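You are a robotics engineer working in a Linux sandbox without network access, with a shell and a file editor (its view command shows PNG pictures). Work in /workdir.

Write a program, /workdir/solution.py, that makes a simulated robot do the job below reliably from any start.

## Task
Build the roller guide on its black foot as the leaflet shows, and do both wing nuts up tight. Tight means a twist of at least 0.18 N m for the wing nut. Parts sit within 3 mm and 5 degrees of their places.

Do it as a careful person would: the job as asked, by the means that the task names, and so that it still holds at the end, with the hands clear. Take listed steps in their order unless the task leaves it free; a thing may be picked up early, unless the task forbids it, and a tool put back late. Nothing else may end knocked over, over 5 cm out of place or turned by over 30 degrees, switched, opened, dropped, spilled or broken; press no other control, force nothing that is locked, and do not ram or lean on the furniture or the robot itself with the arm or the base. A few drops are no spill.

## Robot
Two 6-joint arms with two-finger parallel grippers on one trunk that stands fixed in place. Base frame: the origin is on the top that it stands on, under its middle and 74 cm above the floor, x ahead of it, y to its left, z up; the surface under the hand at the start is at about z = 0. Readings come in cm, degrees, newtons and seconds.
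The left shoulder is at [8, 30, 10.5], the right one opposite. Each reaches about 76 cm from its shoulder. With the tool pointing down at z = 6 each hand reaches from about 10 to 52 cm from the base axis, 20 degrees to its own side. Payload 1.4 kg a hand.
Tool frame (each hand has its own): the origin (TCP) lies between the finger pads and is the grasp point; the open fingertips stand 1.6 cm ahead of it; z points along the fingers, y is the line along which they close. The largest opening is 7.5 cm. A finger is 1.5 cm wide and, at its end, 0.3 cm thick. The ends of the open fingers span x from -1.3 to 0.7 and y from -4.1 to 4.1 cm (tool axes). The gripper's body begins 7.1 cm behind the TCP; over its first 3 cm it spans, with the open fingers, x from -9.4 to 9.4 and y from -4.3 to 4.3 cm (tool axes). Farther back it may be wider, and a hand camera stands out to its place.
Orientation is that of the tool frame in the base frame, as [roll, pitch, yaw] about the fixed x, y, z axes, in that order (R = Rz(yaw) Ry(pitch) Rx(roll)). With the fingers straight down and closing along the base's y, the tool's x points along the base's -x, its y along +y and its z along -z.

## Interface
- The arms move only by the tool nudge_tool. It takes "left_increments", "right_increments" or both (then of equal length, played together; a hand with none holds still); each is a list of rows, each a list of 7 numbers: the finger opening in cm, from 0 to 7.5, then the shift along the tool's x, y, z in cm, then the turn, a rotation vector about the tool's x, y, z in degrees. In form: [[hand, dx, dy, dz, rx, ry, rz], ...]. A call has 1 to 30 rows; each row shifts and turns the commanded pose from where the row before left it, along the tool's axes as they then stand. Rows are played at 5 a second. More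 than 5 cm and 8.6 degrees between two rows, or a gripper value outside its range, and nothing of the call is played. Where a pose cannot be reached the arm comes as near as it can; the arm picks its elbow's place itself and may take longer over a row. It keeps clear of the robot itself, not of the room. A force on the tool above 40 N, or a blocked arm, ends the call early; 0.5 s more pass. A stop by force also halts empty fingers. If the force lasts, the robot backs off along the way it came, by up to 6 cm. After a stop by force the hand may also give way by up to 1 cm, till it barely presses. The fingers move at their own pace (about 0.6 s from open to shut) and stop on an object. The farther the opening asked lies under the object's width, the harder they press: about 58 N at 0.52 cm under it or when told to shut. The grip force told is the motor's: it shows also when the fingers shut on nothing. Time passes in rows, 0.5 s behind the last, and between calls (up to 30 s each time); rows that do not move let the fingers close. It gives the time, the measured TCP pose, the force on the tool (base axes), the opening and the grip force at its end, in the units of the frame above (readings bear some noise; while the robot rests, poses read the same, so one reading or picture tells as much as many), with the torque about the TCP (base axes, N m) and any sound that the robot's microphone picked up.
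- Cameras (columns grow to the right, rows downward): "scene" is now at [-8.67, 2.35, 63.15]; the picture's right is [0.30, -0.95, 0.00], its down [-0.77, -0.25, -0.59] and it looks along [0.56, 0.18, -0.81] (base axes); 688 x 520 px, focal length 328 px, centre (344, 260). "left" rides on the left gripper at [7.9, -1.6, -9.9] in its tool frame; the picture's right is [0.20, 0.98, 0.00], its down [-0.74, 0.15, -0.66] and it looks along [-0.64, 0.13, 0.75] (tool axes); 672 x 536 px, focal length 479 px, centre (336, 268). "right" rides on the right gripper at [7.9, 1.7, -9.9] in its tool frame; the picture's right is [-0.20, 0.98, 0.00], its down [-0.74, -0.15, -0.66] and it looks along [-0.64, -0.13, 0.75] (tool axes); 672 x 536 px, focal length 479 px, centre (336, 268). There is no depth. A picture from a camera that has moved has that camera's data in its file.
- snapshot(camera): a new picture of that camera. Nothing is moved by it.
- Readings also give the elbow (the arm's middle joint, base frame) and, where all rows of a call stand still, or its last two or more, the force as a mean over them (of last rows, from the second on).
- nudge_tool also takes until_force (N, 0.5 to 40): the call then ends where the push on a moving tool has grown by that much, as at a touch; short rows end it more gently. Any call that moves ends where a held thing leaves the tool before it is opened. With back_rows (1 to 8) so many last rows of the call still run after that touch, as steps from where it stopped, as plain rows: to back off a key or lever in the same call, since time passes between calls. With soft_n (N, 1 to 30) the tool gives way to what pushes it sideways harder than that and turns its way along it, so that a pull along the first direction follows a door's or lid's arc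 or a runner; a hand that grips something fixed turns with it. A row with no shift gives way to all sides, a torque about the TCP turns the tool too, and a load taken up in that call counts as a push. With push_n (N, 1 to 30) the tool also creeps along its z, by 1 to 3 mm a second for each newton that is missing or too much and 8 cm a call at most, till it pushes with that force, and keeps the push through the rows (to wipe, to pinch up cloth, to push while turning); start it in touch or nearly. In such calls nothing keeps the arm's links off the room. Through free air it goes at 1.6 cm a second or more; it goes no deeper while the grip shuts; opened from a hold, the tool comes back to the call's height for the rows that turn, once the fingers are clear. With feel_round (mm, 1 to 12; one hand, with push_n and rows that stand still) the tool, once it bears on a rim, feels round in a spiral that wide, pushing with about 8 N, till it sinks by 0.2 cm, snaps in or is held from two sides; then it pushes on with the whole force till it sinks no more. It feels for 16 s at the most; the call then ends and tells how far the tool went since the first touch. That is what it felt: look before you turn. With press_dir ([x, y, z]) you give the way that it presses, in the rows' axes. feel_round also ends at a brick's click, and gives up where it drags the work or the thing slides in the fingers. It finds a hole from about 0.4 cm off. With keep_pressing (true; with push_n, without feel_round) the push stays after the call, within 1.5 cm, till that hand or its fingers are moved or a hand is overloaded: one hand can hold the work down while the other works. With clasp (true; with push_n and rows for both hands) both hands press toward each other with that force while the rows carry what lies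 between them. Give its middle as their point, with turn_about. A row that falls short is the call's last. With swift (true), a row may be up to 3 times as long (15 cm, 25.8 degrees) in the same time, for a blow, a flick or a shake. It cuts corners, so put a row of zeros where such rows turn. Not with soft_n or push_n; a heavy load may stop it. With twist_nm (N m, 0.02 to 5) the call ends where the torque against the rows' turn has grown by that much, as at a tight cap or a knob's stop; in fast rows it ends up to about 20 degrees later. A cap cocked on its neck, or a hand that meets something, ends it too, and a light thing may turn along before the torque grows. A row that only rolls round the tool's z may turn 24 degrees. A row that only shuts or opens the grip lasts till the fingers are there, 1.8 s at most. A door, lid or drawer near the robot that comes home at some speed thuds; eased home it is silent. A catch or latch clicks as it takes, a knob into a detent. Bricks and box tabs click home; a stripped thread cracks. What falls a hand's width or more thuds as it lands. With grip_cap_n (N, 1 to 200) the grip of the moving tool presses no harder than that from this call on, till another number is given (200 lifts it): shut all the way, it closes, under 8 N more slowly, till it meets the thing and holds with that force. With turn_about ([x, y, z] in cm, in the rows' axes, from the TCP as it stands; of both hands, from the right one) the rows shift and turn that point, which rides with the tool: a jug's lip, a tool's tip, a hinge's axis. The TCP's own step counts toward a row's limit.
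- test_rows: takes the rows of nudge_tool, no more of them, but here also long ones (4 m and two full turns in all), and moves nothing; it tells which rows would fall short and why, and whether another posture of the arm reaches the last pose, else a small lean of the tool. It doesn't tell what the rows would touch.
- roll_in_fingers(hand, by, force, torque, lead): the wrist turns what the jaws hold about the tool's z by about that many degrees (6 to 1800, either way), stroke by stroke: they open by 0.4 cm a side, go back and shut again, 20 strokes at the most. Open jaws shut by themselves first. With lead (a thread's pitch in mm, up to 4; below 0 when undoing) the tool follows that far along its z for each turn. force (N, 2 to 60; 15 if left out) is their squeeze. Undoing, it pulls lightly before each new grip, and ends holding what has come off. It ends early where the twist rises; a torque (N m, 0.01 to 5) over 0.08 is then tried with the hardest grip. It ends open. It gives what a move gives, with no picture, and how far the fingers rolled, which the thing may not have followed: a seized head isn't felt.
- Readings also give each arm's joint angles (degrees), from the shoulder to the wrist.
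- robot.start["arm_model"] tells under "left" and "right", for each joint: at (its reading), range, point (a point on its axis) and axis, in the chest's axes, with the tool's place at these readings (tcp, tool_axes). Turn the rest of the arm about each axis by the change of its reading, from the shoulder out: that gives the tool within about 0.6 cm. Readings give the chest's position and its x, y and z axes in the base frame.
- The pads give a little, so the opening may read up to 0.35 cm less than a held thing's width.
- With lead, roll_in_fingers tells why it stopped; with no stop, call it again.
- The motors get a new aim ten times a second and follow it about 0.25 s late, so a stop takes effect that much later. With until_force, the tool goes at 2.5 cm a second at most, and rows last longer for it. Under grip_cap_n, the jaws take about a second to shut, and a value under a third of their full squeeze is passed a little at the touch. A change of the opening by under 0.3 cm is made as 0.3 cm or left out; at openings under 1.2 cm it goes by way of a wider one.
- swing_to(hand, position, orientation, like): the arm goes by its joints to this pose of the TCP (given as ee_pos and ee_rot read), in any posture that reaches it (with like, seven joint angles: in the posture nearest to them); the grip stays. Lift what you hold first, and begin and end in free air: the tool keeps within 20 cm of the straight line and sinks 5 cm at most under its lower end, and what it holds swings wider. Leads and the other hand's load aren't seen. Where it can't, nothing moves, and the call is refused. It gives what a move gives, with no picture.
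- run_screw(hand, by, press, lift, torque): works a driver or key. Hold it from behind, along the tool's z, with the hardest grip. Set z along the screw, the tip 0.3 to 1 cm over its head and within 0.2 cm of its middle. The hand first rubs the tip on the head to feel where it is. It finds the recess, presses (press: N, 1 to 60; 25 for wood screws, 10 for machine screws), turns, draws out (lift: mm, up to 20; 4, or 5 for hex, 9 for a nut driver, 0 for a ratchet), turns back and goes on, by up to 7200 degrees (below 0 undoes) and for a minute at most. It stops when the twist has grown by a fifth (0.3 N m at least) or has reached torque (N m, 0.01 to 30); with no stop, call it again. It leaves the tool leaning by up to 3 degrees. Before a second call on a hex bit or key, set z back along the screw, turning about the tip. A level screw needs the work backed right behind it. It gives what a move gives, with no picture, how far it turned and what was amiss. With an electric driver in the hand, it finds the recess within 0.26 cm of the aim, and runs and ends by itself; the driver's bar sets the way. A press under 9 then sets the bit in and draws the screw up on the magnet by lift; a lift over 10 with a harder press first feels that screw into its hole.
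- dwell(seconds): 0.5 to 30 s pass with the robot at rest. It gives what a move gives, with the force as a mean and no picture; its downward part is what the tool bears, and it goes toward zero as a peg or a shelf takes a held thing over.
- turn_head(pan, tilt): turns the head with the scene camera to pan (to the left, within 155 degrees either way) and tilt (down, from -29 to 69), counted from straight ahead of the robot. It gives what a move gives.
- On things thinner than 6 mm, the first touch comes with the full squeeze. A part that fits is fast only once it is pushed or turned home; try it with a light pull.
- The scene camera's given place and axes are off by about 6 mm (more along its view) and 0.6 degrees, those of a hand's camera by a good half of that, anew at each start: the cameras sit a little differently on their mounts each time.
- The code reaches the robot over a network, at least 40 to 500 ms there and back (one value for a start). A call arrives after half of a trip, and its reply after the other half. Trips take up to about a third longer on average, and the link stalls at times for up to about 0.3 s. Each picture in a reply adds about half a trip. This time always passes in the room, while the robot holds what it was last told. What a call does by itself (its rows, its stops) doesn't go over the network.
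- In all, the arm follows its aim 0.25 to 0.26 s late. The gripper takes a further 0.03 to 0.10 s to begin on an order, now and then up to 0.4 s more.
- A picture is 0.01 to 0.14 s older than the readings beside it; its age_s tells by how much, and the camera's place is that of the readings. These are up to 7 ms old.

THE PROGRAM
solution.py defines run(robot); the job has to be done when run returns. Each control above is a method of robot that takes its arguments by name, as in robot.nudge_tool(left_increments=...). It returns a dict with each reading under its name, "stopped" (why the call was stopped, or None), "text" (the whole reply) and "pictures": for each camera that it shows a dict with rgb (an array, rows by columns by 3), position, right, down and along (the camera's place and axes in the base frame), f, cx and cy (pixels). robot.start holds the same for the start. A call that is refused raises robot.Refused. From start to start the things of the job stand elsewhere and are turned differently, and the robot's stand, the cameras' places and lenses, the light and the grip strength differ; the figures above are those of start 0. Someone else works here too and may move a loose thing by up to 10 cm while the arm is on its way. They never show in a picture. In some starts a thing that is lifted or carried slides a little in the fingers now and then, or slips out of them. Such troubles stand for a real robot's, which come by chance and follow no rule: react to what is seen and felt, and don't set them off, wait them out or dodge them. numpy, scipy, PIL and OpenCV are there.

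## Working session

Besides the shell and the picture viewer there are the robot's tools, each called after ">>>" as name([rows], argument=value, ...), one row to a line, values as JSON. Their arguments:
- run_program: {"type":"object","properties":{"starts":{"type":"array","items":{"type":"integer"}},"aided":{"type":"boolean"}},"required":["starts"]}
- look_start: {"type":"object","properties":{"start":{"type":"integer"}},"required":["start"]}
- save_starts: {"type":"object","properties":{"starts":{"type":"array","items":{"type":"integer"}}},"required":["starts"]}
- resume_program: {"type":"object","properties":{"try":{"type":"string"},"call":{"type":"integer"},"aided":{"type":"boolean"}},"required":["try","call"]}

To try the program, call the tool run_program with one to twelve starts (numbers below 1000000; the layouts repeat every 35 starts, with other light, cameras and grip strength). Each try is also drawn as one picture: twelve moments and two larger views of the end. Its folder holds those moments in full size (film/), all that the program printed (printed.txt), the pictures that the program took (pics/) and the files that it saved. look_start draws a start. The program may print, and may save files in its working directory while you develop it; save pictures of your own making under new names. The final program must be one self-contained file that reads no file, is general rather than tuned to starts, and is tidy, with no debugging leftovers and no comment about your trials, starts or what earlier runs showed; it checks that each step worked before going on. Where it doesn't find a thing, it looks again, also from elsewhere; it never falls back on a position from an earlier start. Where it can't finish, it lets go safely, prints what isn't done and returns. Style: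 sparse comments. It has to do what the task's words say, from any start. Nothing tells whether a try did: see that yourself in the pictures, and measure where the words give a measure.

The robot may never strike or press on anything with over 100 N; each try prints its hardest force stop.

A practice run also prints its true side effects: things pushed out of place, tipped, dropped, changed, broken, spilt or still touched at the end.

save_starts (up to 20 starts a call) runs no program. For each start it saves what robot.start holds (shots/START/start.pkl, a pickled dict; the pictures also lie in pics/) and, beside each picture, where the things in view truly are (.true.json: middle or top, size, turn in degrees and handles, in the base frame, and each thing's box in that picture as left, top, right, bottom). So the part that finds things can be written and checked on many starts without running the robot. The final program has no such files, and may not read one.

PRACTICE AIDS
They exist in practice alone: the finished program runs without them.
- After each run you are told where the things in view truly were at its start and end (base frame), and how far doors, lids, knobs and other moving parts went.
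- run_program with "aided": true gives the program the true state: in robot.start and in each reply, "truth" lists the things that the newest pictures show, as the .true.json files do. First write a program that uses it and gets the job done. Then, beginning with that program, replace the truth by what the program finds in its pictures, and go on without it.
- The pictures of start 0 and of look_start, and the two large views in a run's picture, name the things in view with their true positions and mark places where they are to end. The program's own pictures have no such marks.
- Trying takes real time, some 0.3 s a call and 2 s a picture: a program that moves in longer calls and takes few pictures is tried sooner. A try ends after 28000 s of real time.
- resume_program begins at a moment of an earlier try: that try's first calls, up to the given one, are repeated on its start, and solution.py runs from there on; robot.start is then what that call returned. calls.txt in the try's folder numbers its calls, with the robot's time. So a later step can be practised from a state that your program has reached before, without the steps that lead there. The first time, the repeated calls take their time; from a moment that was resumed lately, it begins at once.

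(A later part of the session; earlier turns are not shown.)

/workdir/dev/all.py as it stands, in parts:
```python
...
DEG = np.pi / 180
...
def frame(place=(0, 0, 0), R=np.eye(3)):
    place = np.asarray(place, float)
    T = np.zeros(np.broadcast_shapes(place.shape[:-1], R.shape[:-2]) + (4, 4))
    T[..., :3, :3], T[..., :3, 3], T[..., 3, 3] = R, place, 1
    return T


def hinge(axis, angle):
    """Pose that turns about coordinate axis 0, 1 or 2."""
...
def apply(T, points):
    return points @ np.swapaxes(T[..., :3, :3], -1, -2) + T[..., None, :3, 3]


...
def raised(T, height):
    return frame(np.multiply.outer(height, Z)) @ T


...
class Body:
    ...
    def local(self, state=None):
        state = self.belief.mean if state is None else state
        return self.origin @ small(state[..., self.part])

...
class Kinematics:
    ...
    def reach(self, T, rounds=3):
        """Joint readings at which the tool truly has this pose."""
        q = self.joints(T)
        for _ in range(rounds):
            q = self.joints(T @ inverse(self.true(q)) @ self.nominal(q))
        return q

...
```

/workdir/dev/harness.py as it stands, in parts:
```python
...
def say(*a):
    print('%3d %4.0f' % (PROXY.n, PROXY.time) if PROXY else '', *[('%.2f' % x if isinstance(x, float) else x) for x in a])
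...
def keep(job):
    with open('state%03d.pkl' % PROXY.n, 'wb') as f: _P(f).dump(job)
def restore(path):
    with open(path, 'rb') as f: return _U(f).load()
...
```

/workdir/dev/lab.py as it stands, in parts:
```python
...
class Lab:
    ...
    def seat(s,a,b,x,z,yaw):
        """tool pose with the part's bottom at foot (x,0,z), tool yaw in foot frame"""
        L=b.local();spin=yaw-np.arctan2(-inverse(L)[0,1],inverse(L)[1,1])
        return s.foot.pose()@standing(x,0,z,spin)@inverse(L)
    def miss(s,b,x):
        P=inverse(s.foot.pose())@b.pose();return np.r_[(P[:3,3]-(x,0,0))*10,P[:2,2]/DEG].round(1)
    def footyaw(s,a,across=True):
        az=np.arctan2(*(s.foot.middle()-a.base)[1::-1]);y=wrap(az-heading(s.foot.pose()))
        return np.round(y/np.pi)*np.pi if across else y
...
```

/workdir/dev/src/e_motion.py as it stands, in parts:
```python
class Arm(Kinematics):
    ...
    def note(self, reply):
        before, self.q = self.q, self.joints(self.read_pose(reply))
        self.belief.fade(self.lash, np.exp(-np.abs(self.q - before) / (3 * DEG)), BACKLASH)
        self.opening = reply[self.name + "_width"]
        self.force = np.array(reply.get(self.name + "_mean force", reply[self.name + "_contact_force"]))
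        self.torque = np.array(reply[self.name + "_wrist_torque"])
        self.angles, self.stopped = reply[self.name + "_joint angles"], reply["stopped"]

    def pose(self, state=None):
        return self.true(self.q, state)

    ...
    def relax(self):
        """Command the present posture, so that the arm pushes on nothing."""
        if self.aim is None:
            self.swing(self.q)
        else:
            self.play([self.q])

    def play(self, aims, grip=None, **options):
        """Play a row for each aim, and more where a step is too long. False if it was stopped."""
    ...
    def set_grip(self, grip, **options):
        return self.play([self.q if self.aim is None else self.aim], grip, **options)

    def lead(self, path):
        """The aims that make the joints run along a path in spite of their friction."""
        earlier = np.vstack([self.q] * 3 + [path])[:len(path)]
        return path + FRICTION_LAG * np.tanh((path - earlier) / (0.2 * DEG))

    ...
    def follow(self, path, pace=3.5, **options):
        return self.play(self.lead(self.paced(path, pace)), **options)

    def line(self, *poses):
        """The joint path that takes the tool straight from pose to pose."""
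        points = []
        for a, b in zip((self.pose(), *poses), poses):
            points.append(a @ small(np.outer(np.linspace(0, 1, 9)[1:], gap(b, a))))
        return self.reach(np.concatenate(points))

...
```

```bash
cd /workdir; cat dev/lab.py dev/x4.py dev/harness.py dev/build.sh dev/lib.py
```

```text
NAMES={'guide foot':'foot','steel axle':'axle','thrust washer':'washer','bronze bush':'bush','guide roller':'roller','spacer':'spacer','top rail':'rail','wing nut':'nut'}
GRASP={'axle':(3.7,.8),'washer':(0.0,2.4),'bush':(1.3,1.4),'roller':(1.0,3.2),'spacer':(1.6,1.3),'rail':(.85,3.0),'nut':(.55,1.3)}
class Lab:
    def __init__(s,robot):
        s.robot=robot;s.belief=B=Belief();s.arms={h:Arm(robot,h,B) for h in('left','right')};s.bodies=[]
        for h,a in s.arms.items():
            j=Body(B,'jaws',np.eye(4),[.02,.02,.02,.1*DEG,.1*DEG,.1*DEG],a);v=View(robot.start['pictures'][h],a,a.opening);f=v.measure(j,[])
            B.update(v.relative(j),f);say('jaws',f.score,f.surprise,B.mean[a.mount])
        for t in robot.start['truth']:
            if t['name'] in NAMES:
                k=NAMES[t['name']]
                s.bodies.append(Body(B,k,standing(*t['centre'][:2],t['foot_top_z'][0],t['yaw']*DEG),slack(.3,.01,.7 if k=='axle' else .05,2 if k in('foot','rail','nut') else 0)))
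        s.foot=s.all('foot')[0]
        ax=np.array([b.middle() for b in s.all('axle')]);s.bodies.append(Body(B,'stand',standing(*ax.mean(0)[:2],0,heading(s.all('axle')[0].pose())),slack(.3,.01,.05,2)))
    def all(s,k):return [b for b in s.bodies if b.kind==k]
    def obstacles(s,skip=None):return np.vstack([apply(b.pose(),b.shape.skin) for b in s.bodies if b is not skip and not isinstance(b.holder,Arm)])
    def look(s,a,bodies):
        v=View(s.robot.snapshot(camera=a.name)['pictures'][a.name],a,a.opening);out=[]
        for b in bodies:
            f=v.measure(b,s.bodies);p=b.local()
            if f.score>.4:s.belief.update(v.relative(b),f)
            d=gap(b.local(),p);out.append('%s %.2f/%d/%.1f %s'%(b.kind,f.score,f.length,f.surprise,np.r_[d[:3]*10,d[3:]/DEG].round(1)))
        say('look',*out)
    def go(s,a,T,grip=None):
        path,m=route(a,a.reach(T),a.opening,s.obstacles());a.follow(path,grip=grip)
    def calibrate(s,a):
        c=s.foot.middle();az=np.arctan2(*(c-a.base)[1::-1])
        for yaw,pitch,d,dx in((0,10,24,0),(50,10,21,3),(0,35,22,-3),(-50,10,21,0),(-80,25,20,0),(70,30,20,0),(0,0,20,3)):
            R=pointing(az+yaw*DEG,pitch*DEG);T=frame(c*[1,1,.5]+dx*X)@R@frame(-(a.nominal_mount[:3,3]+d*unit(np.array([-.4,0,.9])+[0,.07*(1 if a.name=='left' else -1),0])))
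            q=a.reach(T)
            if a.room(q)<2*DEG or clearance(a,q[None],7.5,s.obstacles())[0]<1.5:say('skip view',yaw,pitch);continue
            s.go(a,T);s.look(a,[s.foot])
    def grasp(s,b,yaw,pitch):return frame(GRASP[b.kind][0]*Z)@pointing(yaw,pitch)@frame(-PAD)
    def err(s,a,T):
        d=a.pose()[:3,3]-T[:3,3];return (d*10).round(1),(gap(a.pose(),T)[3:]/DEG).round(1)
    def pick(s,a,b,pitch,dyaw=0,extra=[]):
        az=np.arctan2(*(b.middle()-a.base)[1::-1])+dyaw;yaw=az-heading(b.pose())
        if b.kind in('rail','nut'):yaw=np.round(yaw/np.pi)*np.pi
        G=s.grasp(b,yaw,pitch);up=lambda:standing(*b.pose()[:3,3],heading(b.pose()))@G
        s.go(a,raised(up(),5),GRASP[b.kind][1]+2.0);s.look(a,extra+[b])
        a.follow(a.line(raised(up(),3),up()),1.2);say('at grasp',*s.err(a,up()));s.look(a,[b]);say('at grasp',*s.err(a,up()))
        a.set_grip(0);say('shut',a.opening,a.force,*s.err(a,up()))
        b.hand_to(a);a.load=b;b.loosen([.1,.1,.05,2*DEG,2*DEG,3*DEG if b.kind in('rail','nut') else 0])
        a.follow(a.line(raised(a.pose(),4)),1.5);say('lifted',a.opening,a.force);s.look(a,[b])
        say('in hand',(gap(b.local(),inverse(G))*[10,10,10,57.3,57.3,57.3]).round(1))
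    def seat(s,a,b,x,z,yaw):
        """tool pose with the part's bottom at foot (x,0,z), tool yaw in foot frame"""
        L=b.local();spin=yaw-np.arctan2(-inverse(L)[0,1],inverse(L)[1,1])
        return s.foot.pose()@standing(x,0,z,spin)@inverse(L)
    def miss(s,b,x):
        P=inverse(s.foot.pose())@b.pose();return np.r_[(P[:3,3]-(x,0,0))*10,P[:2,2]/DEG].round(1)
    def footyaw(s,a,across=True):
        az=np.arctan2(*(s.foot.middle()-a.base)[1::-1]);y=wrap(az-heading(s.foot.pose()))
        return np.round(y/np.pi)*np.pi if across else y
    def drop(s,a,b,x,z):
        a.set_grip(a.opening+1.5);b.reset(standing(x,0,z),slack(.05,.3,1),s.foot);a.load=None;s.foot.loosen(slack(.05,0,0,.3))
        a.follow(a.line(raised(a.pose(),4)),1.5);s.look(a,[s.foot,b])
        say([(t['name'],t['centre'],t['tilt']) for t in s.robot.truth if norm(np.array(t['centre'][:2])-b.middle()[:2])<1.5 or t['name']=='guide foot'])
    def put(s,a,b,x,top,depth,rest,across=True,off=(0,0),pins=[]):
        yaw=s.footyaw(a,across);P=lambda z:frame((*off,0))@s.seat(a,b,x,z,yaw)
        s.go(a,P(max(top+2.5,7.5)));s.look(a,[s.foot,b]+pins);say('hover',s.miss(b,x))
        a.follow(a.line(P(top+1.2),P(top+.3)),1.0);s.look(a,[s.foot,b]);say('near',s.miss(b,x))
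        a.follow(a.line(P(top+.2),P(top-depth)),.25);say('in',s.miss(b,x),a.force,a.opening)
        if s.miss(b,x)[2]/10>top-depth+.4:
            d=-(a.pose()[:3,:3].T@Z)
            r=s.robot.nudge_tool(**{a.name+'_increments':[[0]*7]*2},push_n=10,feel_round=4,press_dir=d.tolist());a.note(r);a.aim=None
            say('felt',r['text'][:300].split('\ntime')[0],s.miss(b,x),a.force)
        s.look(a,[s.foot,b]);say('in',s.miss(b,x))
        s.drop(a,b,x,rest)
def tr(s,name):return [(t['centre'],t['yaw'],t['tilt']) for t in s.robot.truth if t['name'] in name and norm(np.array(t['centre'][:2])-s.foot.middle()[:2])<9]
def put(s,a,b,x,top,depth,rest,yaw,release=True,tol=.06):
    P=lambda z:s.seat(a,b,x,z,yaw)
    s.go(a,P(top+2.0));s.look(a,[s.foot,b]);say('hover',s.miss(b,x))
    for k in range(3):
        a.follow(a.line(P(top+1.0),P(top+.35)),1.0);s.look(a,[s.foot,b]);say('near',s.miss(b,x))
        tip=b.local()[:3,3];say('aim',a.aim_at(tip,apply(s.foot.pose(),np.array([[x,0,top]]))[0],tol),s.miss(b,x))
        h=s.miss(b,x)[2]/10-top
        path=a.sink(tip,h+min(depth,.4))
        if depth>.6:path=np.vstack([path,a.reach(P(top-depth))])
        a.follow(path,.2);say('in',s.miss(b,x),a.force,a.opening);s.look(a,[s.foot,b]);say('in',s.miss(b,x))
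        if s.miss(b,x)[2]/10<top-depth+.4 or not release:break
    if release:s.drop(a,b,x,rest)
def run(robot):
    s=Lab(robot);a=s.arms['left']
    s.bodies.append(Body(s.belief,'nut',standing(12.3,-2.1,0,36*DEG),slack(.3,.01,.05,2)))
    a.swing(a.q+np.array([0,-8,0,0,0,0])*DEG)
    s.calibrate(a)
    for b,x,p in zip(s.all('spacer'),STUDS,(10,18)):
        s.pick(a,b,p*DEG);put(s,a,b,x,6.7,1.5,1.6,s.footyaw(a));keep(s)
    b=s.all('rail')[0];s.pick(a,b,5*DEG);keep(s);put(s,a,b,0,6.7,1.9,4.8,s.footyaw(a));keep(s)
    b=s.all('nut')[0];s.pick(a,b,0);keep(s)
    put(s,a,b,6.3,6.7,.6,6.7,s.footyaw(a,False)+95*DEG,False);say(tr(s,['wing nut']));keep(s)


# ======== development harness
import pickle as _pickle, sys as _sys, types as _types, traceback as _tb, time as _time, os as _os
np.set_printoptions(precision=3, suppress=True, linewidth=200)
_mod = _types.ModuleType('job'); _sys.modules['job'] = _mod
for _k, _v in list(globals().items()):
    if isinstance(_v, type) and _v.__module__ == __name__:
        _v.__module__ = 'job'; setattr(_mod, _k, _v)
LOG = []
class Proxy:
    def __init__(s, robot):
        s.robot, s.start, s.Refused, s.n, s.truth, s.time = robot, robot.start, robot.Refused, 0, robot.start.get('truth'), robot.start.get('time', 0)
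        s.rec('start', {}, robot.start)
    def rec(s, name, kw, r):
        d = {k: v for k, v in r.items() if k != 'pictures'}
        d['pictures'] = {c: {a: b for a, b in p.items() if a != 'rgb'} for c, p in r.get('pictures', {}).items()}
        d['call'], d['kw'], d['n'] = name, kw, s.n
        LOG.append(d)
        if r.get('truth'): s.truth = r['truth']
        s.time = r.get('time', s.time); s.text = r.get('text')
        if r.get('stopped'): say('STOP', r['stopped'][:90])
    def __getattr__(s, name):
        def call(**kw):
            s.n += 1
            try: r = getattr(s.robot, name)(**kw)
            except s.Refused as e:
                LOG.append(dict(call=name, kw=kw, n=s.n, refused=str(e), pictures={})); say('REFUSED', name, e); raise
            s.rec(name, kw, r)
            return r
        return call
PROXY = None
def say(*a):
    print('%3d %4.0f' % (PROXY.n, PROXY.time) if PROXY else '', *[('%.2f' % x if isinstance(x, float) else x) for x in a])
class _P(_pickle.Pickler):
    def persistent_id(s, o): return 'robot' if isinstance(o, Proxy) else None
class _U(_pickle.Unpickler):
    def persistent_load(s, k): return PROXY
def keep(job):
    with open('state%03d.pkl' % PROXY.n, 'wb') as f: _P(f).dump(job)
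def restore(path):
    with open(path, 'rb') as f: return _U(f).load()
_main = run
def run(robot):
    global PROXY
    PROXY = Proxy(robot); t = _time.process_time()
    try: _main(PROXY)
    except Exception: _tb.print_exc(file=_sys.stdout)
    finally:
        _pickle.dump(LOG, open('log.pkl', 'wb')); say('cpu', _time.process_time() - t)
#!/bin/bash
# build.sh [extra.py ...]: development build with the harness
cd /workdir; cat dev/src/*.py "$@" dev/harness.py > solution.py; python -m py_compile solution.py
import glob,sys,pickle,json
sys.path.insert(0,'/workdir/dev')
from mont import mont
from PIL import Image
exec(compile(''.join(open(f).read() for f in sorted(glob.glob('/workdir/dev/src/*.py'))),'/workdir/dev/all.py','exec'))
open('/workdir/dev/all.py','w').write(''.join(open(f).read() for f in sorted(glob.glob('/workdir/dev/src/*.py'))))
np.set_printoptions(precision=3,suppress=True,linewidth=200)
def rgb(f): return np.array(Image.open(f).convert('RGB'))
def start(s): return pickle.load(open(f'/workdir/shots/{s}/start.pkl','rb'))
def loadrun(run):
    L=pickle.load(open(run+'/log.pkl','rb')); fs=sorted(f for f in glob.glob(run+'/pics/*.png') if '/000_' not in f)
    for h,p in L[0]['pictures'].items(): p['rgb']=rgb(f'{run}/pics/000_{h}.png')
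    out=[];last=None;k=0
    for d in L[1:]:
        if d['pictures']:
            (h,pd),=d['pictures'].items(); out.append(dict(pd,file=fs[k],hand=h,rd=last));k+=1
        else:last=d
    return L,out
def pic(d): return Picture(dict(d,rgb=rgb(d['file'])))
def draw(picture,items,S=3,box=None,gamma=1):
    im=(255*(picture.rgb/255)**gamma).astype(np.uint8)
    px=[(Outline(picture,sh,T,sc).pixels) for sh,T,sc in items]
    if box is None:
        a=np.vstack(px); c=(a.min(0)+a.max(0))/2; r=(a.max(0)-a.min(0)).max()/2+12; box=np.r_[c-r,c+r]
    x0,y0,x1,y1=np.array(box).astype(int)
    im=np.pad(im,((400,400),(400,400),(0,0)))[y0+400:y1+400,x0+400:x1+400]
    if S>20:S=S/(x1-x0)
    im=cv2.resize(im,None,fx=S,fy=S,interpolation=cv2.INTER_CUBIC)
    for k,p in enumerate(px):
        for u in p: cv2.circle(im,tuple((((u-[x0,y0]+.5)*S-.5)*16).astype(int)),14,[(255,0,0),(0,255,0),(0,255,255)][k%3],-1,cv2.LINE_AA,4)
    return im
```

View /workdir/start0/pics/000_scene.png

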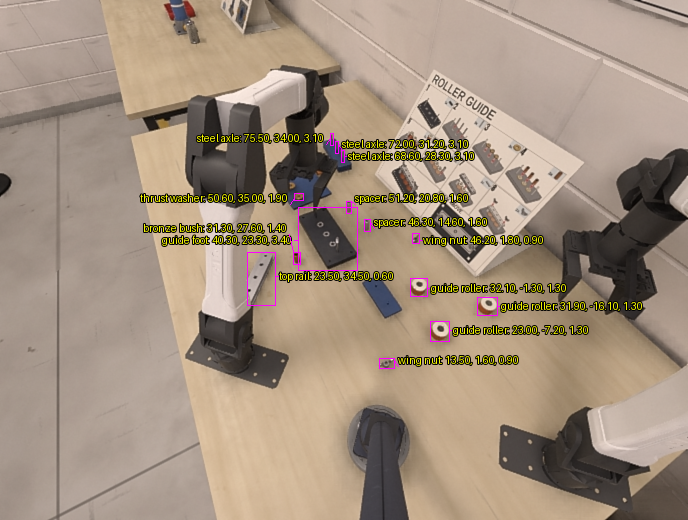

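```bash
cd /workdir; ls runs runs/011_start15 runs/011_start15/film; tail -20 runs/011_start15/printed.txt; tail -5 runs/011_start15/calls.txt | cut -c1-200; cat dev/lst.py; python dev/lst.py 15
```

```text
runs:
002_start1
004_start2
005_start29
005_start9
006_start29
007_start9
008_start29
009_start15
009_start29
010_start29
011_start15

runs/011_start15:
calls.txt
film
film.png
log.pkl
pics
printed.txt
solution.py
state028.pkl
state046.pkl
state053.pkl
state064.pkl
state071.pkl
state081.pkl

runs/011_start15/film:
00_0s.png
01_14s.png
02_20s.png
03_33s.png
04_45s.png
05_57s.png
06_63s.png
07_75s.png
08_88s.png
09_100s.png
10_109s.png
11_119s.png
 64   88 look foot 0.95/604/0.6 [ 0.  -0.2  0.   0.  -0.   0. ] rail 0.85/1361/1.2 [ 0.   0.4  0.1 -0.7 -0.1  0. ]
 64   88 [('guide foot', [35.4, 27.8, 3.4], 0), ('top rail', [35.4, 27.7, 5.4], 0)]
 66   94 look nut 0.76/333/1.0 [-2.1  0.5  0.   0.  -0.  -0. ]
 67   97 at grasp [ 0.8  0.3 -0.8] [ 0.   0.1 -0.1]
 68   97 look nut 0.57/414/2.2 [ 0.3 -0.1  0.   0.   0.   0.2]
 68   97 at grasp [ 0.1  0.6 -1. ] [-0.   0.2  0.1]
 69   98 shut 1.29 [ 0.38 -0.89  2.44] [ 0.3 -0.  -1.5] [-0.2  0.1  0. ]
 70  100 lifted 1.29 [-0.7 -1.9 -2.5]
 71  100 look nut 0.68/369/1.6 [ 0.5 -1.1  0.5 -0.  -1.2  1.3]
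 71  100 in hand [ 0.2 -0.8  2.   0.2 -1.1  1.3]
 74  109 look foot 0.93/639/1.3 [ 0.1 -0.  -0.  -0.  -0.   0. ] nut 0.64/374/0.8 [ 0.2  0.   0.3  0.1  0.1 -0.1]
 74  109 hover [ 1.7 -1.1 86.  -0.7  0.8]
 76  111 look foot 0.91/946/2.1 [-0.1  0.1 -0.   0.  -0.   0. ] nut 0.63/375/0.6 [ 0.2  0.   0.2 -0.1  0.1 -0. ]
 76  111 near [ 1.5  0.  69.7 -0.4  0.2]
 79  116 aim (np.float64(0.08236930164570798), 3) [ 0.4 -0.1 69.6 -0.1  0.5]
 80  118 in [ 1.8  0.1 64.8 -1.7  0.8] [-3.3  1.1  2. ] 1.29
 81  118 look foot 0.86/1038/5.1 [ 0.  -0.   0.   0.  -0.  -0.1] nut 0.60/376/0.5 [0.1 0.  0.1 0.  0.  0. ]
 81  118 in [ 1.1  0.2 65.1 -1.5  0.7]
 81  118 []
 81  118 cpu 5.31
77 112.7 s nudge_tool
78 114.6 s nudge_tool
79 116.4 s nudge_tool
80 118.3 s nudge_tool
81 118.5 s snapshot
import json,glob,sys,pickle
for s in map(int,sys.argv[1:]):
    T={}
    for f in glob.glob(f'shots/{s}/pics/*.true.json'):
        for t in json.load(open(f))['things']:
            T[(t['name'],tuple(t['centre']))]=t
    d=pickle.load(open(f'shots/{s}/start.pkl','rb'))
    print('==',s,'L',d['left_ee_pos'],'R',d['right_ee_pos'],d['head pan, tilt'])
    by={}
    for (n,c),t in sorted(T.items()):
        by.setdefault(n,[]).append(f"({c[0]:.0f},{c[1]:.0f},{c[2]}"+(f" y{t['yaw']:.0f}" if n in('guide foot','top rail') else '')+(f" T{t['tilt']}" if t['tilt'] else '')+')')
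    print('  '+' | '.join(n.split()[-1]+' '+''.join(v) for n,v in by.items()))
== 15 L [22.48, 50.82, 11.49] R [39.9, -29.59, 12.11] [16.4, 54.1]
  bush (18,34,1.4)(46,37,1.4)(48,58,1.4) | foot (35,28,3.4 y-163) | roller (20,14,1.3)(26,-5,1.3)(37,-27,1.3) | spacer (39,-3,2.4)(43,16,1.6) | axle (44,43,3.1)(45,48,3.1)(45,52,3.1) | washer (26,42,1.9)(26,48,1.9)(27,52,1.9) | rail (24,6,0.6 y-7)
```

```bash
cd /workdir; cat > dev/x5.py <<'EOF'
def tr(s):return [(t['name'][:5],t['centre'],t['yaw'],t['tilt']) for t in s.robot.truth if t['name'] in('wing nut','guide foot')]
def twirl(s,a,axis,angles,drop):
    T=a.pose();P=np.array([frame(axis-d*Z)@hinge(2,t)@frame(-axis)@T for t,d in zip(angles,drop)])
    return a.reach(P)
def run(robot):
    s=restore('/workdir/runs/011_start15/state081.pkl');a=s.arms['left'];b=a.load
    axis=apply(s.foot.pose(),np.array([[6.3,0,6.7]]))[0]
    say(a.q/DEG,s.miss(b,6.3))
    L=b.local();yaw0=s.footyaw(a,False)+95*DEG;z=6.45
    P=lambda z,y:s.seat(a,b,6.3,z,yaw0+y)
    for k in range(5):
        t=np.linspace(0,1,27)[1:]
        path=a.reach(np.array([P(z-.15-.05*u,-u*np.pi) for u in t]))
        a.play(a.lead(path),twist_nm=.5)
        say('turned',a.q[5]/DEG,s.miss(b,6.3),a.force,a.torque,a.opening)
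        z=s.miss(b,6.3)[2]/10
        a.set_grip(5.0);robot.snapshot(camera='left');say(tr(s))
        path=a.reach(np.array([P(z,(u-1)*np.pi) for u in t]))
        a.play(a.lead(path));say('back',s.miss(b,6.3));robot.snapshot(camera='left');say(tr(s))
        a.set_grip(0);say('shut',a.opening,s.miss(b,6.3),a.force,a.torque)
    a.set_grip(5);a.follow(a.line(raised(a.pose(),4)),1.5);robot.snapshot(camera='left');say(tr(s))
EOF
dev/build.sh dev/lab.py dev/x5.py
```

```text
(no output)
```

>>> resume_program(try="011_start15", call=81, aided=true)

```text
start 15: the program ran to its end; ended at 197 s after 33 calls; force stops 0; side effects: none; picture: runs/012_start15/film.png
truly, at the start (base frame, cm): guide foot middle [35.4, 27.8, 3.4], turned -163.0 degrees; steel axle middle [45.3, 52.2, 3.1], turned -98.0 degrees; thrust washer middle [26.9, 52.5, 1.9], turned -96.0 degrees; bronze bush middle [45.8, 37.2, 1.4], turned -87.0 degrees; guide roller middle [36.8, -27.1, 1.3], turned -21.0 degrees; steel axle middle [44.6, 47.8, 3.1], turned -98.0 degrees; thrust washer middle [26.4, 47.5, 1.9], turned -96.0 degrees; bronze bush middle [17.9, 33.9, 1.4], turned -20.0 degrees; guide roller middle [20.4, 14.5, 1.3], turned 121.0 degrees; steel axle middle [44.0, 43.3, 3.1], turned -98.0 degrees; thrust washer middle [25.9, 42.5, 1.9], turned -96.0 degrees; bronze bush middle [47.8, 57.8, 1.4], turned 158.0 degrees; guide roller middle [26.2, -5.0, 1.3], turned 125.0 degrees; top rail middle [23.8, 5.5, 0.6], turned -7.0 degrees; spacer middle [42.8, 16.1, 1.6], turned 60.0 degrees; spacer middle [39.2, -2.9, 2.4], turned -140.0 degrees
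truly, at the end (base frame, cm): guide foot middle [35.3, 27.7, 3.4], turned -163.0 degrees; steel axle middle [45.3, 52.2, 3.1], turned -98.0 degrees; thrust washer middle [26.9, 52.5, 1.9], turned -96.0 degrees; bronze bush middle [45.8, 37.2, 1.4], turned -87.0 degrees; guide roller middle [36.8, -27.1, 1.3], turned -21.0 degrees; steel axle middle [44.6, 47.8, 3.1], turned -98.0 degrees; thrust washer middle [26.4, 47.5, 1.9], turned -96.0 degrees; bronze bush middle [17.9, 33.9, 1.4], turned -20.0 degrees; guide roller middle [20.4, 14.5, 1.3], turned 121.0 degrees; steel axle middle [44.0, 43.3, 3.1], turned -98.0 degrees; thrust washer middle [25.9, 42.5, 1.9], turned -96.0 degrees; bronze bush middle [47.8, 57.8, 1.4], turned 158.0 degrees; guide roller middle [26.2, -5.0, 1.3], turned 125.0 degrees; top rail middle [35.3, 27.7, 5.4], turned 17.0 degrees; spacer middle [29.2, 25.9, 3.2], turned -79.0 degrees; wing nut middle [29.3, 25.9, 7.2], turned 96.0 degrees
  0  118 [ -0.222  -4.38  104.934  83.027  -2.171 -92.16 ] [ 1.1  0.2 65.1 -1.5  0.7]
  1  124 turned 68.99 [-0.1  1.  64.8  0.  -0.2] [ 6.5 -0.9  2.6] [0.   0.29 0.18] 1.29
  3  126 [('guide', [35.3, 27.8, 3.4], -163.0, 0)]
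  4  132 back [ 1.2 -0.3 64.8 -0.3  0. ]
  5  132 [('guide', [35.3, 27.8, 3.4], -163.0, 0)]
  6  134 shut 1.29 [ 1.6 -0.5 64.8 -0.3  0.1] [ 1.39 -0.53 -0.03] [ 0.    0.05 -0.09]
  7  140 turned 68.47 [ 0.3  1.1 64.4 -0.   0.1] [5.9 0.  2.5] [-0.06  0.13  0.04] 1.29
  9  141 [('guide', [35.3, 27.8, 3.4], -163.0, 0)]
 10  148 back [ 1.2 -0.4 64.7 -0.2  0.1]
 11  148 [('guide', [35.3, 27.8, 3.4], -163.0, 0)]
 12  149 shut 1.29 [ 2.  -0.8 64.4 -0.4  0.3] [ 0.71 -0.41  0.08] [ 0.03 -0.07 -0.05]
 13  155 turned 68.72 [ 0.8  1.3 64.3 -0.1  0. ] [ 4.5 -1.   1.2] [-0.03  0.15  0.06] 1.26
 15  157 [('guide', [35.3, 27.8, 3.4], -163.0, 0)]
 16  163 back [ 1.7  0.6 64.3 -0.3  0. ]
 17  163 [('guide', [35.3, 27.8, 3.4], -163.0, 0)]
 18  165 shut 1.29 [ 2.1  0.2 64.1 -0.5  0.2] [ 1.28 -0.44  0.22] [ 0.06  0.07 -0.04]
 19  171 turned 68.64 [ 0.9  1.1 63.8  0.2  0.2] [ 2.7 -1.2  1.2] [0.04 0.15 0.11] 1.26
 21  172 [('guide', [35.3, 27.7, 3.4], -163.0, 0)]
 22  178 back [ 1.6  0.6 63.8 -0.4  0.1]
 23  178 [('guide', [35.3, 27.7, 3.4], -163.0, 0)]
 24  179 shut 1.26 [ 1.8  0.  63.6 -0.4  0.2] [ 3.01 -0.24  0.02] [ 0.07  0.08 -0.03]
 25  185 turned 68.27 [ 1.7  1.5 63.  -0.2 -0. ] [0.6 0.2 0.6] [ 0.01 -0.16  0.09] 1.26
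 27  186 [('guide', [35.3, 27.7, 3.4], -163.0, 0)]
 28  192 back [ 1.3  1.7 63.3 -0.3  0. ]
 29  192 [('guide', [35.3, 27.7, 3.4], -163.0, 0)]
 30  194 shut 1.26 [ 1.8  1.  62.8 -0.5 -0. ] [ 2.77 -0.56  0.41] [ 0.04  0.17 -0.04]
 33  197 [('guide', [35.3, 27.7, 3.4], -163.0, 0)]
 33  197 cpu 0.33
```

```bash
cd /workdir; ls runs/012_start15/pics | head -40; python - <<'EOF'
import glob,sys
sys.path.insert(0,'dev')
from mont import mont
fs=sorted(f for f in glob.glob('runs/012_start15/pics/*left.png'))
print(len(fs))
EOF
cat dev/mont.py
```

```text
100_left.json
100_left.png
104_left.json
104_left.png
107_left.json
107_left.png
112_left.json
112_left.png
115_left.json
115_left.png
120_left.json
120_left.png
122_left.json
122_left.png
127_left.json
127_left.png
129_left.json
129_left.png
134_left.json
134_left.png
136_left.json
136_left.png
141_left.json
141_left.png
12
import sys
from PIL import Image, ImageDraw
def mont(files,out,cols=3,scale=1.0,labels=None):
    ims=[Image.open(f).convert('RGB') if isinstance(f,str) else Image.fromarray(f) for f in files]
    w=int(max(i.width for i in ims)*scale);h=int(max(i.height for i in ims)*scale)
    rows=(len(ims)+cols-1)//cols
    M=Image.new('RGB',(w*cols,h*rows))
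    for k,i in enumerate(ims):
        j=i.resize((int(i.width*scale),int(i.height*scale)),Image.LANCZOS)
        ImageDraw.Draw(j).text((3,3),str(labels[k]) if labels else (files[k][-22:] if isinstance(files[k],str) else str(k)),fill=(255,0,255))
        M.paste(j,(w*(k%cols),h*(k//cols)))
    M.save(out)
if __name__=='__main__':
    mont(sys.argv[4:],sys.argv[1],int(sys.argv[2]),float(sys.argv[3]))
```

```bash
cd /workdir; p=runs/012_start15/pics; python dev/mont.py v/a.png 3 0.7 $p/100_left.png $p/104_left.png $p/107_left.png $p/134_left.png $p/136_left.png $p/141_left.png
cat > dev/x5b.py <<'EOF'
def tr(s):return [(t['name'][:5],t['centre'],t['yaw'],t['tilt']) for t in s.robot.truth if t['name'] in('wing nut','guide foot')]
def run(robot):
    s=restore('/workdir/runs/011_start15/state081.pkl');a=s.arms['left'];b=a.load
    yaw0=s.footyaw(a,False)+95*DEG;z=6.25
    a.note(robot.start);a.aim=None;a.grip=0
    P=lambda z,y:s.seat(a,b,6.3,z,yaw0+y)
    for k in range(9):
        t=np.linspace(0,1,27)[1:]
        path=a.reach(np.array([P(z-.05-.05*u,-u*np.pi) for u in t]))
        ok=a.play(a.lead(path),twist_nm=.3)
        say('turned',a.q[5]/DEG,s.miss(b,6.3),a.force,a.torque,a.opening)
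        if not ok:say(robot.text[:500]);keep(s);break
        z=s.miss(b,6.3)[2]/10
        a.set_grip(5.0)
        t=np.linspace(0,1,9)[1:]
        path=a.reach(np.array([P(z,(u-1)*np.pi) for u in t]))
        a.play(a.lead(path));
        a.set_grip(0)
    a.set_grip(5);a.follow(a.line(raised(a.pose(),4)),1.5);robot.snapshot(camera='left');say(tr(s))
EOF
dev/build.sh dev/lab.py dev/x5b.py; cat runs/012_start15/calls.txt | tail -8
```

```text
107 186.2 s nudge_tool
108 186.3 s snapshot
109 192.4 s nudge_tool
110 192.5 s snapshot
111 193.8 s nudge_tool
112 194.9 s nudge_tool
113 196.6 s nudge_tool
114 196.8 s snapshot
```

View /workdir/v/a.png

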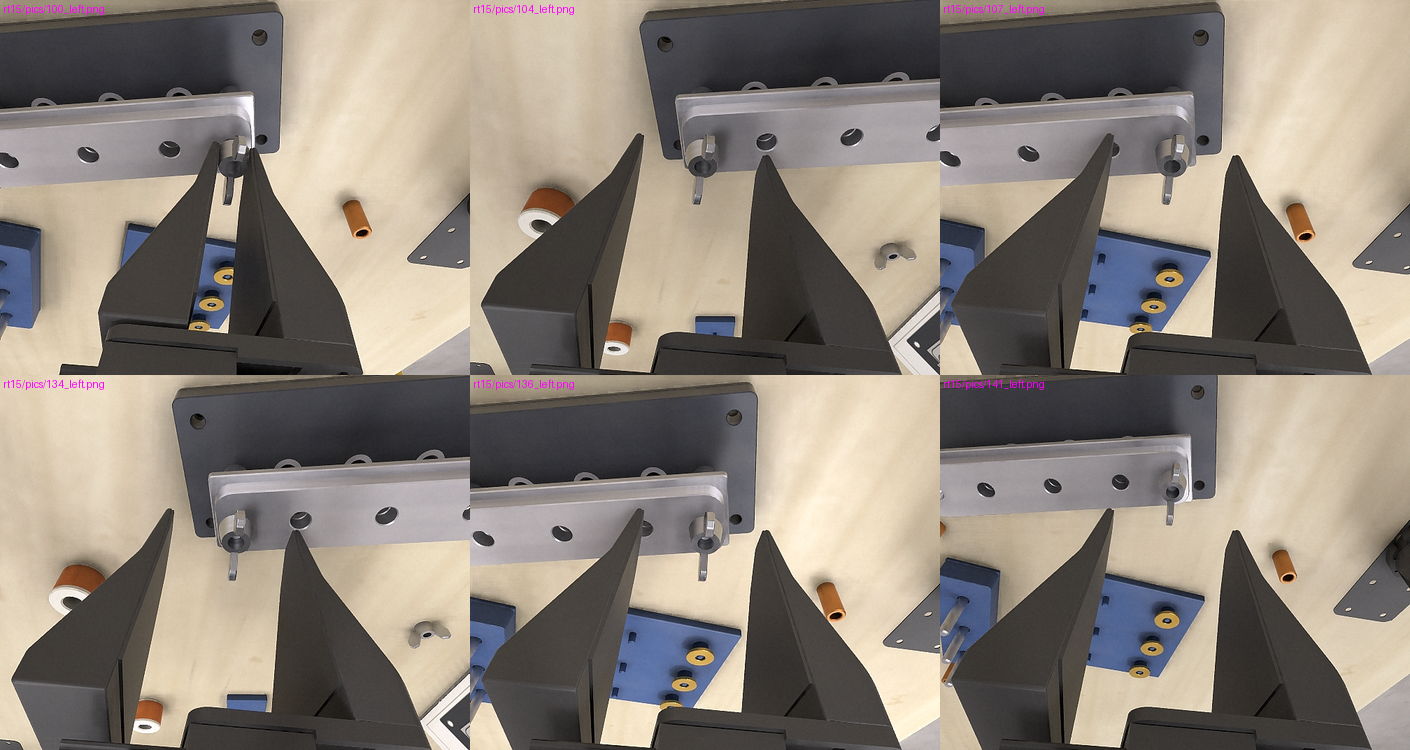

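>>> resume_program(try="012_start15", call=111, aided=true)

```text
start 15: the program ran to its end; ended at 312 s after 34 calls; force stops 0; side effects: none; picture: runs/013_start15/film.png
truly, at the start (base frame, cm): guide foot middle [35.4, 27.8, 3.4], turned -163.0 degrees; steel axle middle [45.3, 52.2, 3.1], turned -98.0 degrees; thrust washer middle [26.9, 52.5, 1.9], turned -96.0 degrees; bronze bush middle [45.8, 37.2, 1.4], turned -87.0 degrees; guide roller middle [36.8, -27.1, 1.3], turned -21.0 degrees; steel axle middle [44.6, 47.8, 3.1], turned -98.0 degrees; thrust washer middle [26.4, 47.5, 1.9], turned -96.0 degrees; bronze bush middle [17.9, 33.9, 1.4], turned -20.0 degrees; guide roller middle [20.4, 14.5, 1.3], turned 121.0 degrees; steel axle middle [44.0, 43.3, 3.1], turned -98.0 degrees; thrust washer middle [25.9, 42.5, 1.9], turned -96.0 degrees; bronze bush middle [47.8, 57.8, 1.4], turned 158.0 degrees; guide roller middle [26.2, -5.0, 1.3], turned 125.0 degrees; top rail middle [23.8, 5.5, 0.6], turned -7.0 degrees; spacer middle [42.8, 16.1, 1.6], turned 60.0 degrees; spacer middle [39.2, -2.9, 2.4], turned -140.0 degrees
truly, at the end (base frame, cm): guide foot middle [36.2, 25.9, 3.4], turned 178.0 degrees; steel axle middle [45.3, 52.2, 3.1], turned -98.0 degrees; bronze bush middle [45.8, 37.2, 1.4], turned -87.0 degrees; guide roller middle [36.8, -27.1, 1.3], turned -21.0 degrees; steel axle middle [44.6, 47.8, 3.1], turned -98.0 degrees; thrust washer middle [26.4, 47.5, 1.9], turned -96.0 degrees; bronze bush middle [17.9, 33.9, 1.4], turned -20.0 degrees; guide roller middle [20.4, 14.5, 1.3], turned 121.0 degrees; steel axle middle [44.0, 43.3, 3.1], turned -98.0 degrees; thrust washer middle [25.9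, 42.5, 1.9], turned -96.0 degrees; bronze bush middle [47.8, 57.8, 1.4], turned 158.0 degrees; guide roller middle [26.2, -5.0, 1.3], turned 125.0 degrees; top rail middle [36.1, 25.9, 5.4], turned -2.0 degrees; spacer middle [29.9, 26.1, 3.2], turned -100.0 degrees; wing nut middle [29.9, 26.1, 6.8], turned -141.0 degrees; wing nut middle [48.2, 15.0, 0.9], turned -134.0 degrees
  2  201 turned 69.30 [ 0.7  1.2 62.6 -0.4 -0.2] [ 5.4 -1.4  1.3] [ 0.06 -0.05  0.04] 1.26
  6  216 turned 69.10 [ 1.6  3.1 62.  -0.5 -0.9] [ 4.4 -0.8  1.4] [0.04 0.01 0.06] 1.26
 10  232 turned 68.73 [ 1.5  1.9 60.4 -0.6 -0.4] [ 2.3 -0.2  0.5] [-0.06  0.    0.06] 1.26
 14  247 turned 68.67 [ 1.4  0.6 59.6 -0.3 -0.3] [ 3.7 -1.6  2.1] [0.03 0.06 0.07] 1.26
 18  264 turned 68.47 [ 0.6 -0.5 59.4 -0.1 -0.1] [ 6.1 -1.9  1.8] [0.1  0.09 0.12] 1.26
 22  279 turned 68.55 [ 0.7 -0.8 59.7 -0.3 -0.1] [ 3.6 -1.7  1.6] [ 0.04 -0.17  0.11] 1.26
 26  295 turned 68.87 [-0.  -0.5 59.6 -0.  -0.2] [ 6.  -0.9  2.6] [0.02 0.18 0.09] 1.26
 30  308 STOP stopped in row 12 (left hand): the torque grew by the amount asked; the commanded pose is 
 30  308 turned -26.88 [-5.3  0.1 60.3  0.7 -0.5] [ 1.  -0.3  0.5] [ 0.11  0.02 -0.05] 1.22
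 30  308 time: 308.2
left_ee_pos: [30.03, 26.21, 7.69]
left_ee_rot: [179.0, 0.7, -158.3]
left_contact_force: [1.0, -0.3, 0.5]
left_wrist_torque: [0.11, 0.02, -0.05]
left_width: 1.22
left_grasp_force: 52.8
left_joint angles: [5.1, 3.1, 0.0, 112.3, 64.4, 91.2, 26.7]
left_elbow: [9.41, 29.71, 36.9]
right_ee_pos: [39.91, -29.59, 12.11]
right_ee_rot: [179.5, -0.9, 179.5]
right_contact_force: [-0.1, 0.2, -0.1]
right_wrist_torque: [0.01, -0.02, 0.01]
right_width: 7.51
right_grasp_force: 0.0
right_joint angles: 
 34  312 [('guide', [36.2, 25.9, 3.4], 178.0, 0), ('wing ', [29.9, 26.1, 6.8], -141.0, 0), ('wing ', [48.2, 15.0, 0.9], -134.0, 0)]
 34  312 cpu 0.32
```

```bash
cd /workdir; tail -9 runs/013_start15/calls.txt; cat > dev/x5c.py <<'EOF'
def tr(s):return [(t['centre'][:2],t['yaw']) for t in s.robot.truth if t['name'] in('guide foot')]
def run(robot):
    s=restore('/workdir/runs/011_start15/state081.pkl');a=s.arms['left'];b=a.load
    yaw0=s.footyaw(a,False)+95*DEG;z=5.96
    a.note(robot.start);a.aim=None;a.grip=0
    P=lambda z,y:s.seat(a,b,6.3,z,yaw0+y)
    last=0
    for t in [10,20,25,30,34,38,41,44,47,50,53,56,59,62,66,70,75]:
        path=a.reach(np.array([P(z,-u*DEG) for u in np.linspace(last,t,5)[1:]]));last=t
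        a.play(list(a.lead(path))+[a.lead(path)[-1]]*2)
        robot.snapshot(camera='left')
        say(t,((a.aim-a.q)/DEG).round(2),a.force.round(1),a.torque,a.opening,tr(s))
    a.set_grip(5);a.follow(a.line(raised(a.pose(),4)),1.5);robot.snapshot(camera='left');say(tr(s))
EOF
dev/build.sh dev/lab.py dev/x5c.py
```

```text
137 294.7 s nudge_tool
138 296.2 s nudge_tool
139 301.6 s nudge_tool
140 302.9 s nudge_tool
141 308.2 s nudge_tool
142 309.1 s swing_to
143 310.1 s nudge_tool
144 311.7 s nudge_tool
145 311.9 s snapshot
```

>>> resume_program(try="013_start15", call=140, aided=true)

```text
start 15: the program ran to its end; ended at 342 s after 38 calls; force stops 0; side effects: none; picture: runs/014_start15/film.png
truly, at the start (base frame, cm): guide foot middle [35.4, 27.8, 3.4], turned -163.0 degrees; steel axle middle [45.3, 52.2, 3.1], turned -98.0 degrees; thrust washer middle [26.9, 52.5, 1.9], turned -96.0 degrees; bronze bush middle [45.8, 37.2, 1.4], turned -87.0 degrees; guide roller middle [36.8, -27.1, 1.3], turned -21.0 degrees; steel axle middle [44.6, 47.8, 3.1], turned -98.0 degrees; thrust washer middle [26.4, 47.5, 1.9], turned -96.0 degrees; bronze bush middle [17.9, 33.9, 1.4], turned -20.0 degrees; guide roller middle [20.4, 14.5, 1.3], turned 121.0 degrees; steel axle middle [44.0, 43.3, 3.1], turned -98.0 degrees; thrust washer middle [25.9, 42.5, 1.9], turned -96.0 degrees; bronze bush middle [47.8, 57.8, 1.4], turned 158.0 degrees; guide roller middle [26.2, -5.0, 1.3], turned 125.0 degrees; top rail middle [23.8, 5.5, 0.6], turned -7.0 degrees; spacer middle [42.8, 16.1, 1.6], turned 60.0 degrees; spacer middle [39.2, -2.9, 2.4], turned -140.0 degrees
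truly, at the end (base frame, cm): guide foot middle [36.3, 25.6, 3.4], turned 176.0 degrees; steel axle middle [45.3, 52.2, 3.1], turned -98.0 degrees; bronze bush middle [45.8, 37.2, 1.4], turned -87.0 degrees; guide roller middle [36.8, -27.1, 1.3], turned -21.0 degrees; steel axle middle [44.6, 47.8, 3.1], turned -98.0 degrees; thrust washer middle [26.4, 47.5, 1.9], turned -96.0 degrees; bronze bush middle [17.9, 33.9, 1.4], turned -20.0 degrees; guide roller middle [20.4, 14.5, 1.3], turned 121.0 degrees; steel axle middle [44.0, 43.3, 3.1], turned -98.0 degrees; thrust washer middle [25.9, 42.5, 1.9], turned -96.0 degrees; bronze bush middle [47.8, 57.8, 1.4], turned 158.0 degrees; guide roller middle [26.2, -5.0, 1.3], turned 125.0 degrees; top rail middle [36.2, 25.6, 5.4], turned -5.0 degrees; spacer middle [30.0, 26.1, 3.2], turned -102.0 degrees; wing nut middle [30.0, 26.1, 6.8], turned -144.0 degrees; wing nut middle [48.2, 15.0, 0.9], turned -134.0 degrees
  3  306 10 [-0.29  0.84 -0.71 -0.64  0.07  0.72] [-3.8  0.3  0.4] [ 0.   -0.02  0.07] 1.22 [([35.4, 27.9], -164.0)]
  5  308 20 [-0.48  0.86 -0.75 -0.64  0.05  0.94] [-3.2  0.8 -0.2] [-0.02  0.04  0.12] 1.22 [([35.4, 27.9], -164.0)]
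  7  310 25 [-0.29  0.51 -0.42 -0.73  0.25  0.9 ] [-4.4  1.2 -0.1] [-0.08 -0.14  0.14] 1.22 [([35.4, 27.9], -164.0)]
  9  312 30 [-0.45  0.79 -0.68 -0.46  0.1   1.14] [-3.3  0.2 -0.2] [0.05 0.15 0.11] 1.22 [([35.4, 27.9], -164.0)]
 11  314 34 [-0.41  0.49 -0.4  -0.68  0.19  1.08] [-4.3  1.8  0. ] [-0.1   0.    0.16] 1.22 [([35.4, 27.9], -164.0)]
 13  316 38 [-0.6   0.64 -0.55 -0.55  0.05  1.28] [-3.9  0.3  0.2] [-0.08  0.05  0.18] 1.22 [([35.4, 27.9], -164.0)]
 15  318 41 [-0.6   0.7  -0.6  -0.4   0.07  1.45] [-2.   0.6  0.1] [0.03 0.08 0.24] 1.22 [([35.4, 27.9], -164.0)]
 17  320 44 [-0.69  0.59 -0.51 -0.55  0.06  1.67] [-3.2  0.7  0. ] [0.01 0.04 0.24] 1.22 [([35.4, 27.9], -164.0)]
 19  322 47 [-0.67  0.68 -0.57 -0.45  0.09  1.68] [-2.8  1.   0.4] [0.02 0.08 0.27] 1.22 [([35.4, 27.9], -164.0)]
 21  324 50 [-0.78  0.72 -0.63 -0.39  0.04  1.78] [-3.5  0.7 -0.2] [-0.01  0.05  0.29] 1.22 [([35.4, 27.8], -165.0)]
 23  326 53 [-0.61  0.69 -0.57 -0.17  0.34  1.95] [-1.2  1.2  0.3] [-0.03  0.06  0.25] 1.22 [([35.6, 27.7], -167.0)]
 25  328 56 [-0.84  0.71 -0.54 -0.17  0.28  1.82] [-3.   1.5 -1.6] [-0.11 -0.01  0.26] 1.22 [([35.6, 27.5], -168.0)]
 27  330 59 [-0.75  0.64 -0.47  0.01  0.34  2.01] [-1.5  1.6 -1.1] [-0.07  0.06  0.28] 1.22 [([35.8, 27.3], -171.0)]
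 29  332 62 [-0.75  0.63 -0.4   0.09  0.46  1.71] [-3.1  1.6 -0. ] [-0.35 -0.08  0.14] 1.22 [([35.9, 27.0], -173.0)]
 31  335 66 [-0.76  0.79 -0.5   0.38  0.51  1.51] [-1.5  2.8  2. ] [-0.19  0.    0.29] 1.22 [([36.0, 26.7], -176.0)]
 33  337 70 [-0.67  0.51 -0.19  0.42  0.57  1.4 ] [-3.   1.8 -0.3] [-0.15 -0.09  0.23] 1.22 [([36.1, 26.2], -180.0)]
 35  339 75 [-0.42  0.19  0.17  0.35  0.63  1.65] [-2.5  1.9  0.2] [-0.17 -0.11  0.22] 1.22 [([36.3, 25.6], 176.0)]
 38  342 [([36.3, 25.6], 176.0)]
 38  342 cpu 0.43
```

```bash
cd /workdir; cat > dev/x5c.py <<'EOF'
def tr(s):return [(t['centre'][:2],t['yaw']) for t in s.robot.truth if t['name'] in('guide foot')]
def run(robot):
    s=restore('/workdir/runs/011_start15/state081.pkl');a=s.arms['left'];b=a.load
    yaw0=s.footyaw(a,False)+95*DEG;z=5.96
    a.note(robot.start);a.aim=None;a.grip=0
    P=lambda z,y:s.seat(a,b,6.3,z,yaw0+y)
    last=0
    for t,z in [(0,5.5),(0,5),(0,4.5),(0,4),(0,3.5),(10,3.5),(20,3.5),(30,3.5),(40,3.5),(50,3.5),(60,3.5),(70,3.5),(80,3.5),(90,3.5),(100,3.5),(110,2.5),(120,2.5),(130,2.5),(140,2.5)]:
        path=a.reach(np.array([P(z,-u*DEG) for u in np.linspace(last,t,7)[1:]]));last=t
        a.play(list(path)+[path[-1]]*2)
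        snd=[l for l in robot.text.split('\n') if 'sound' in l]
        robot.snapshot(camera='left')
        say(t,((a.aim-a.q)/DEG).round(1),a.force.round(1),a.torque,a.opening,s.miss(b,6.3),tr(s),snd)
    a.relax();a.set_grip(5);a.follow(a.line(raised(a.pose(),4)),1.5);robot.snapshot(camera='left');say(tr(s))
EOF
dev/build.sh dev/lab.py dev/x5c.py
```

```text
(no output)
```

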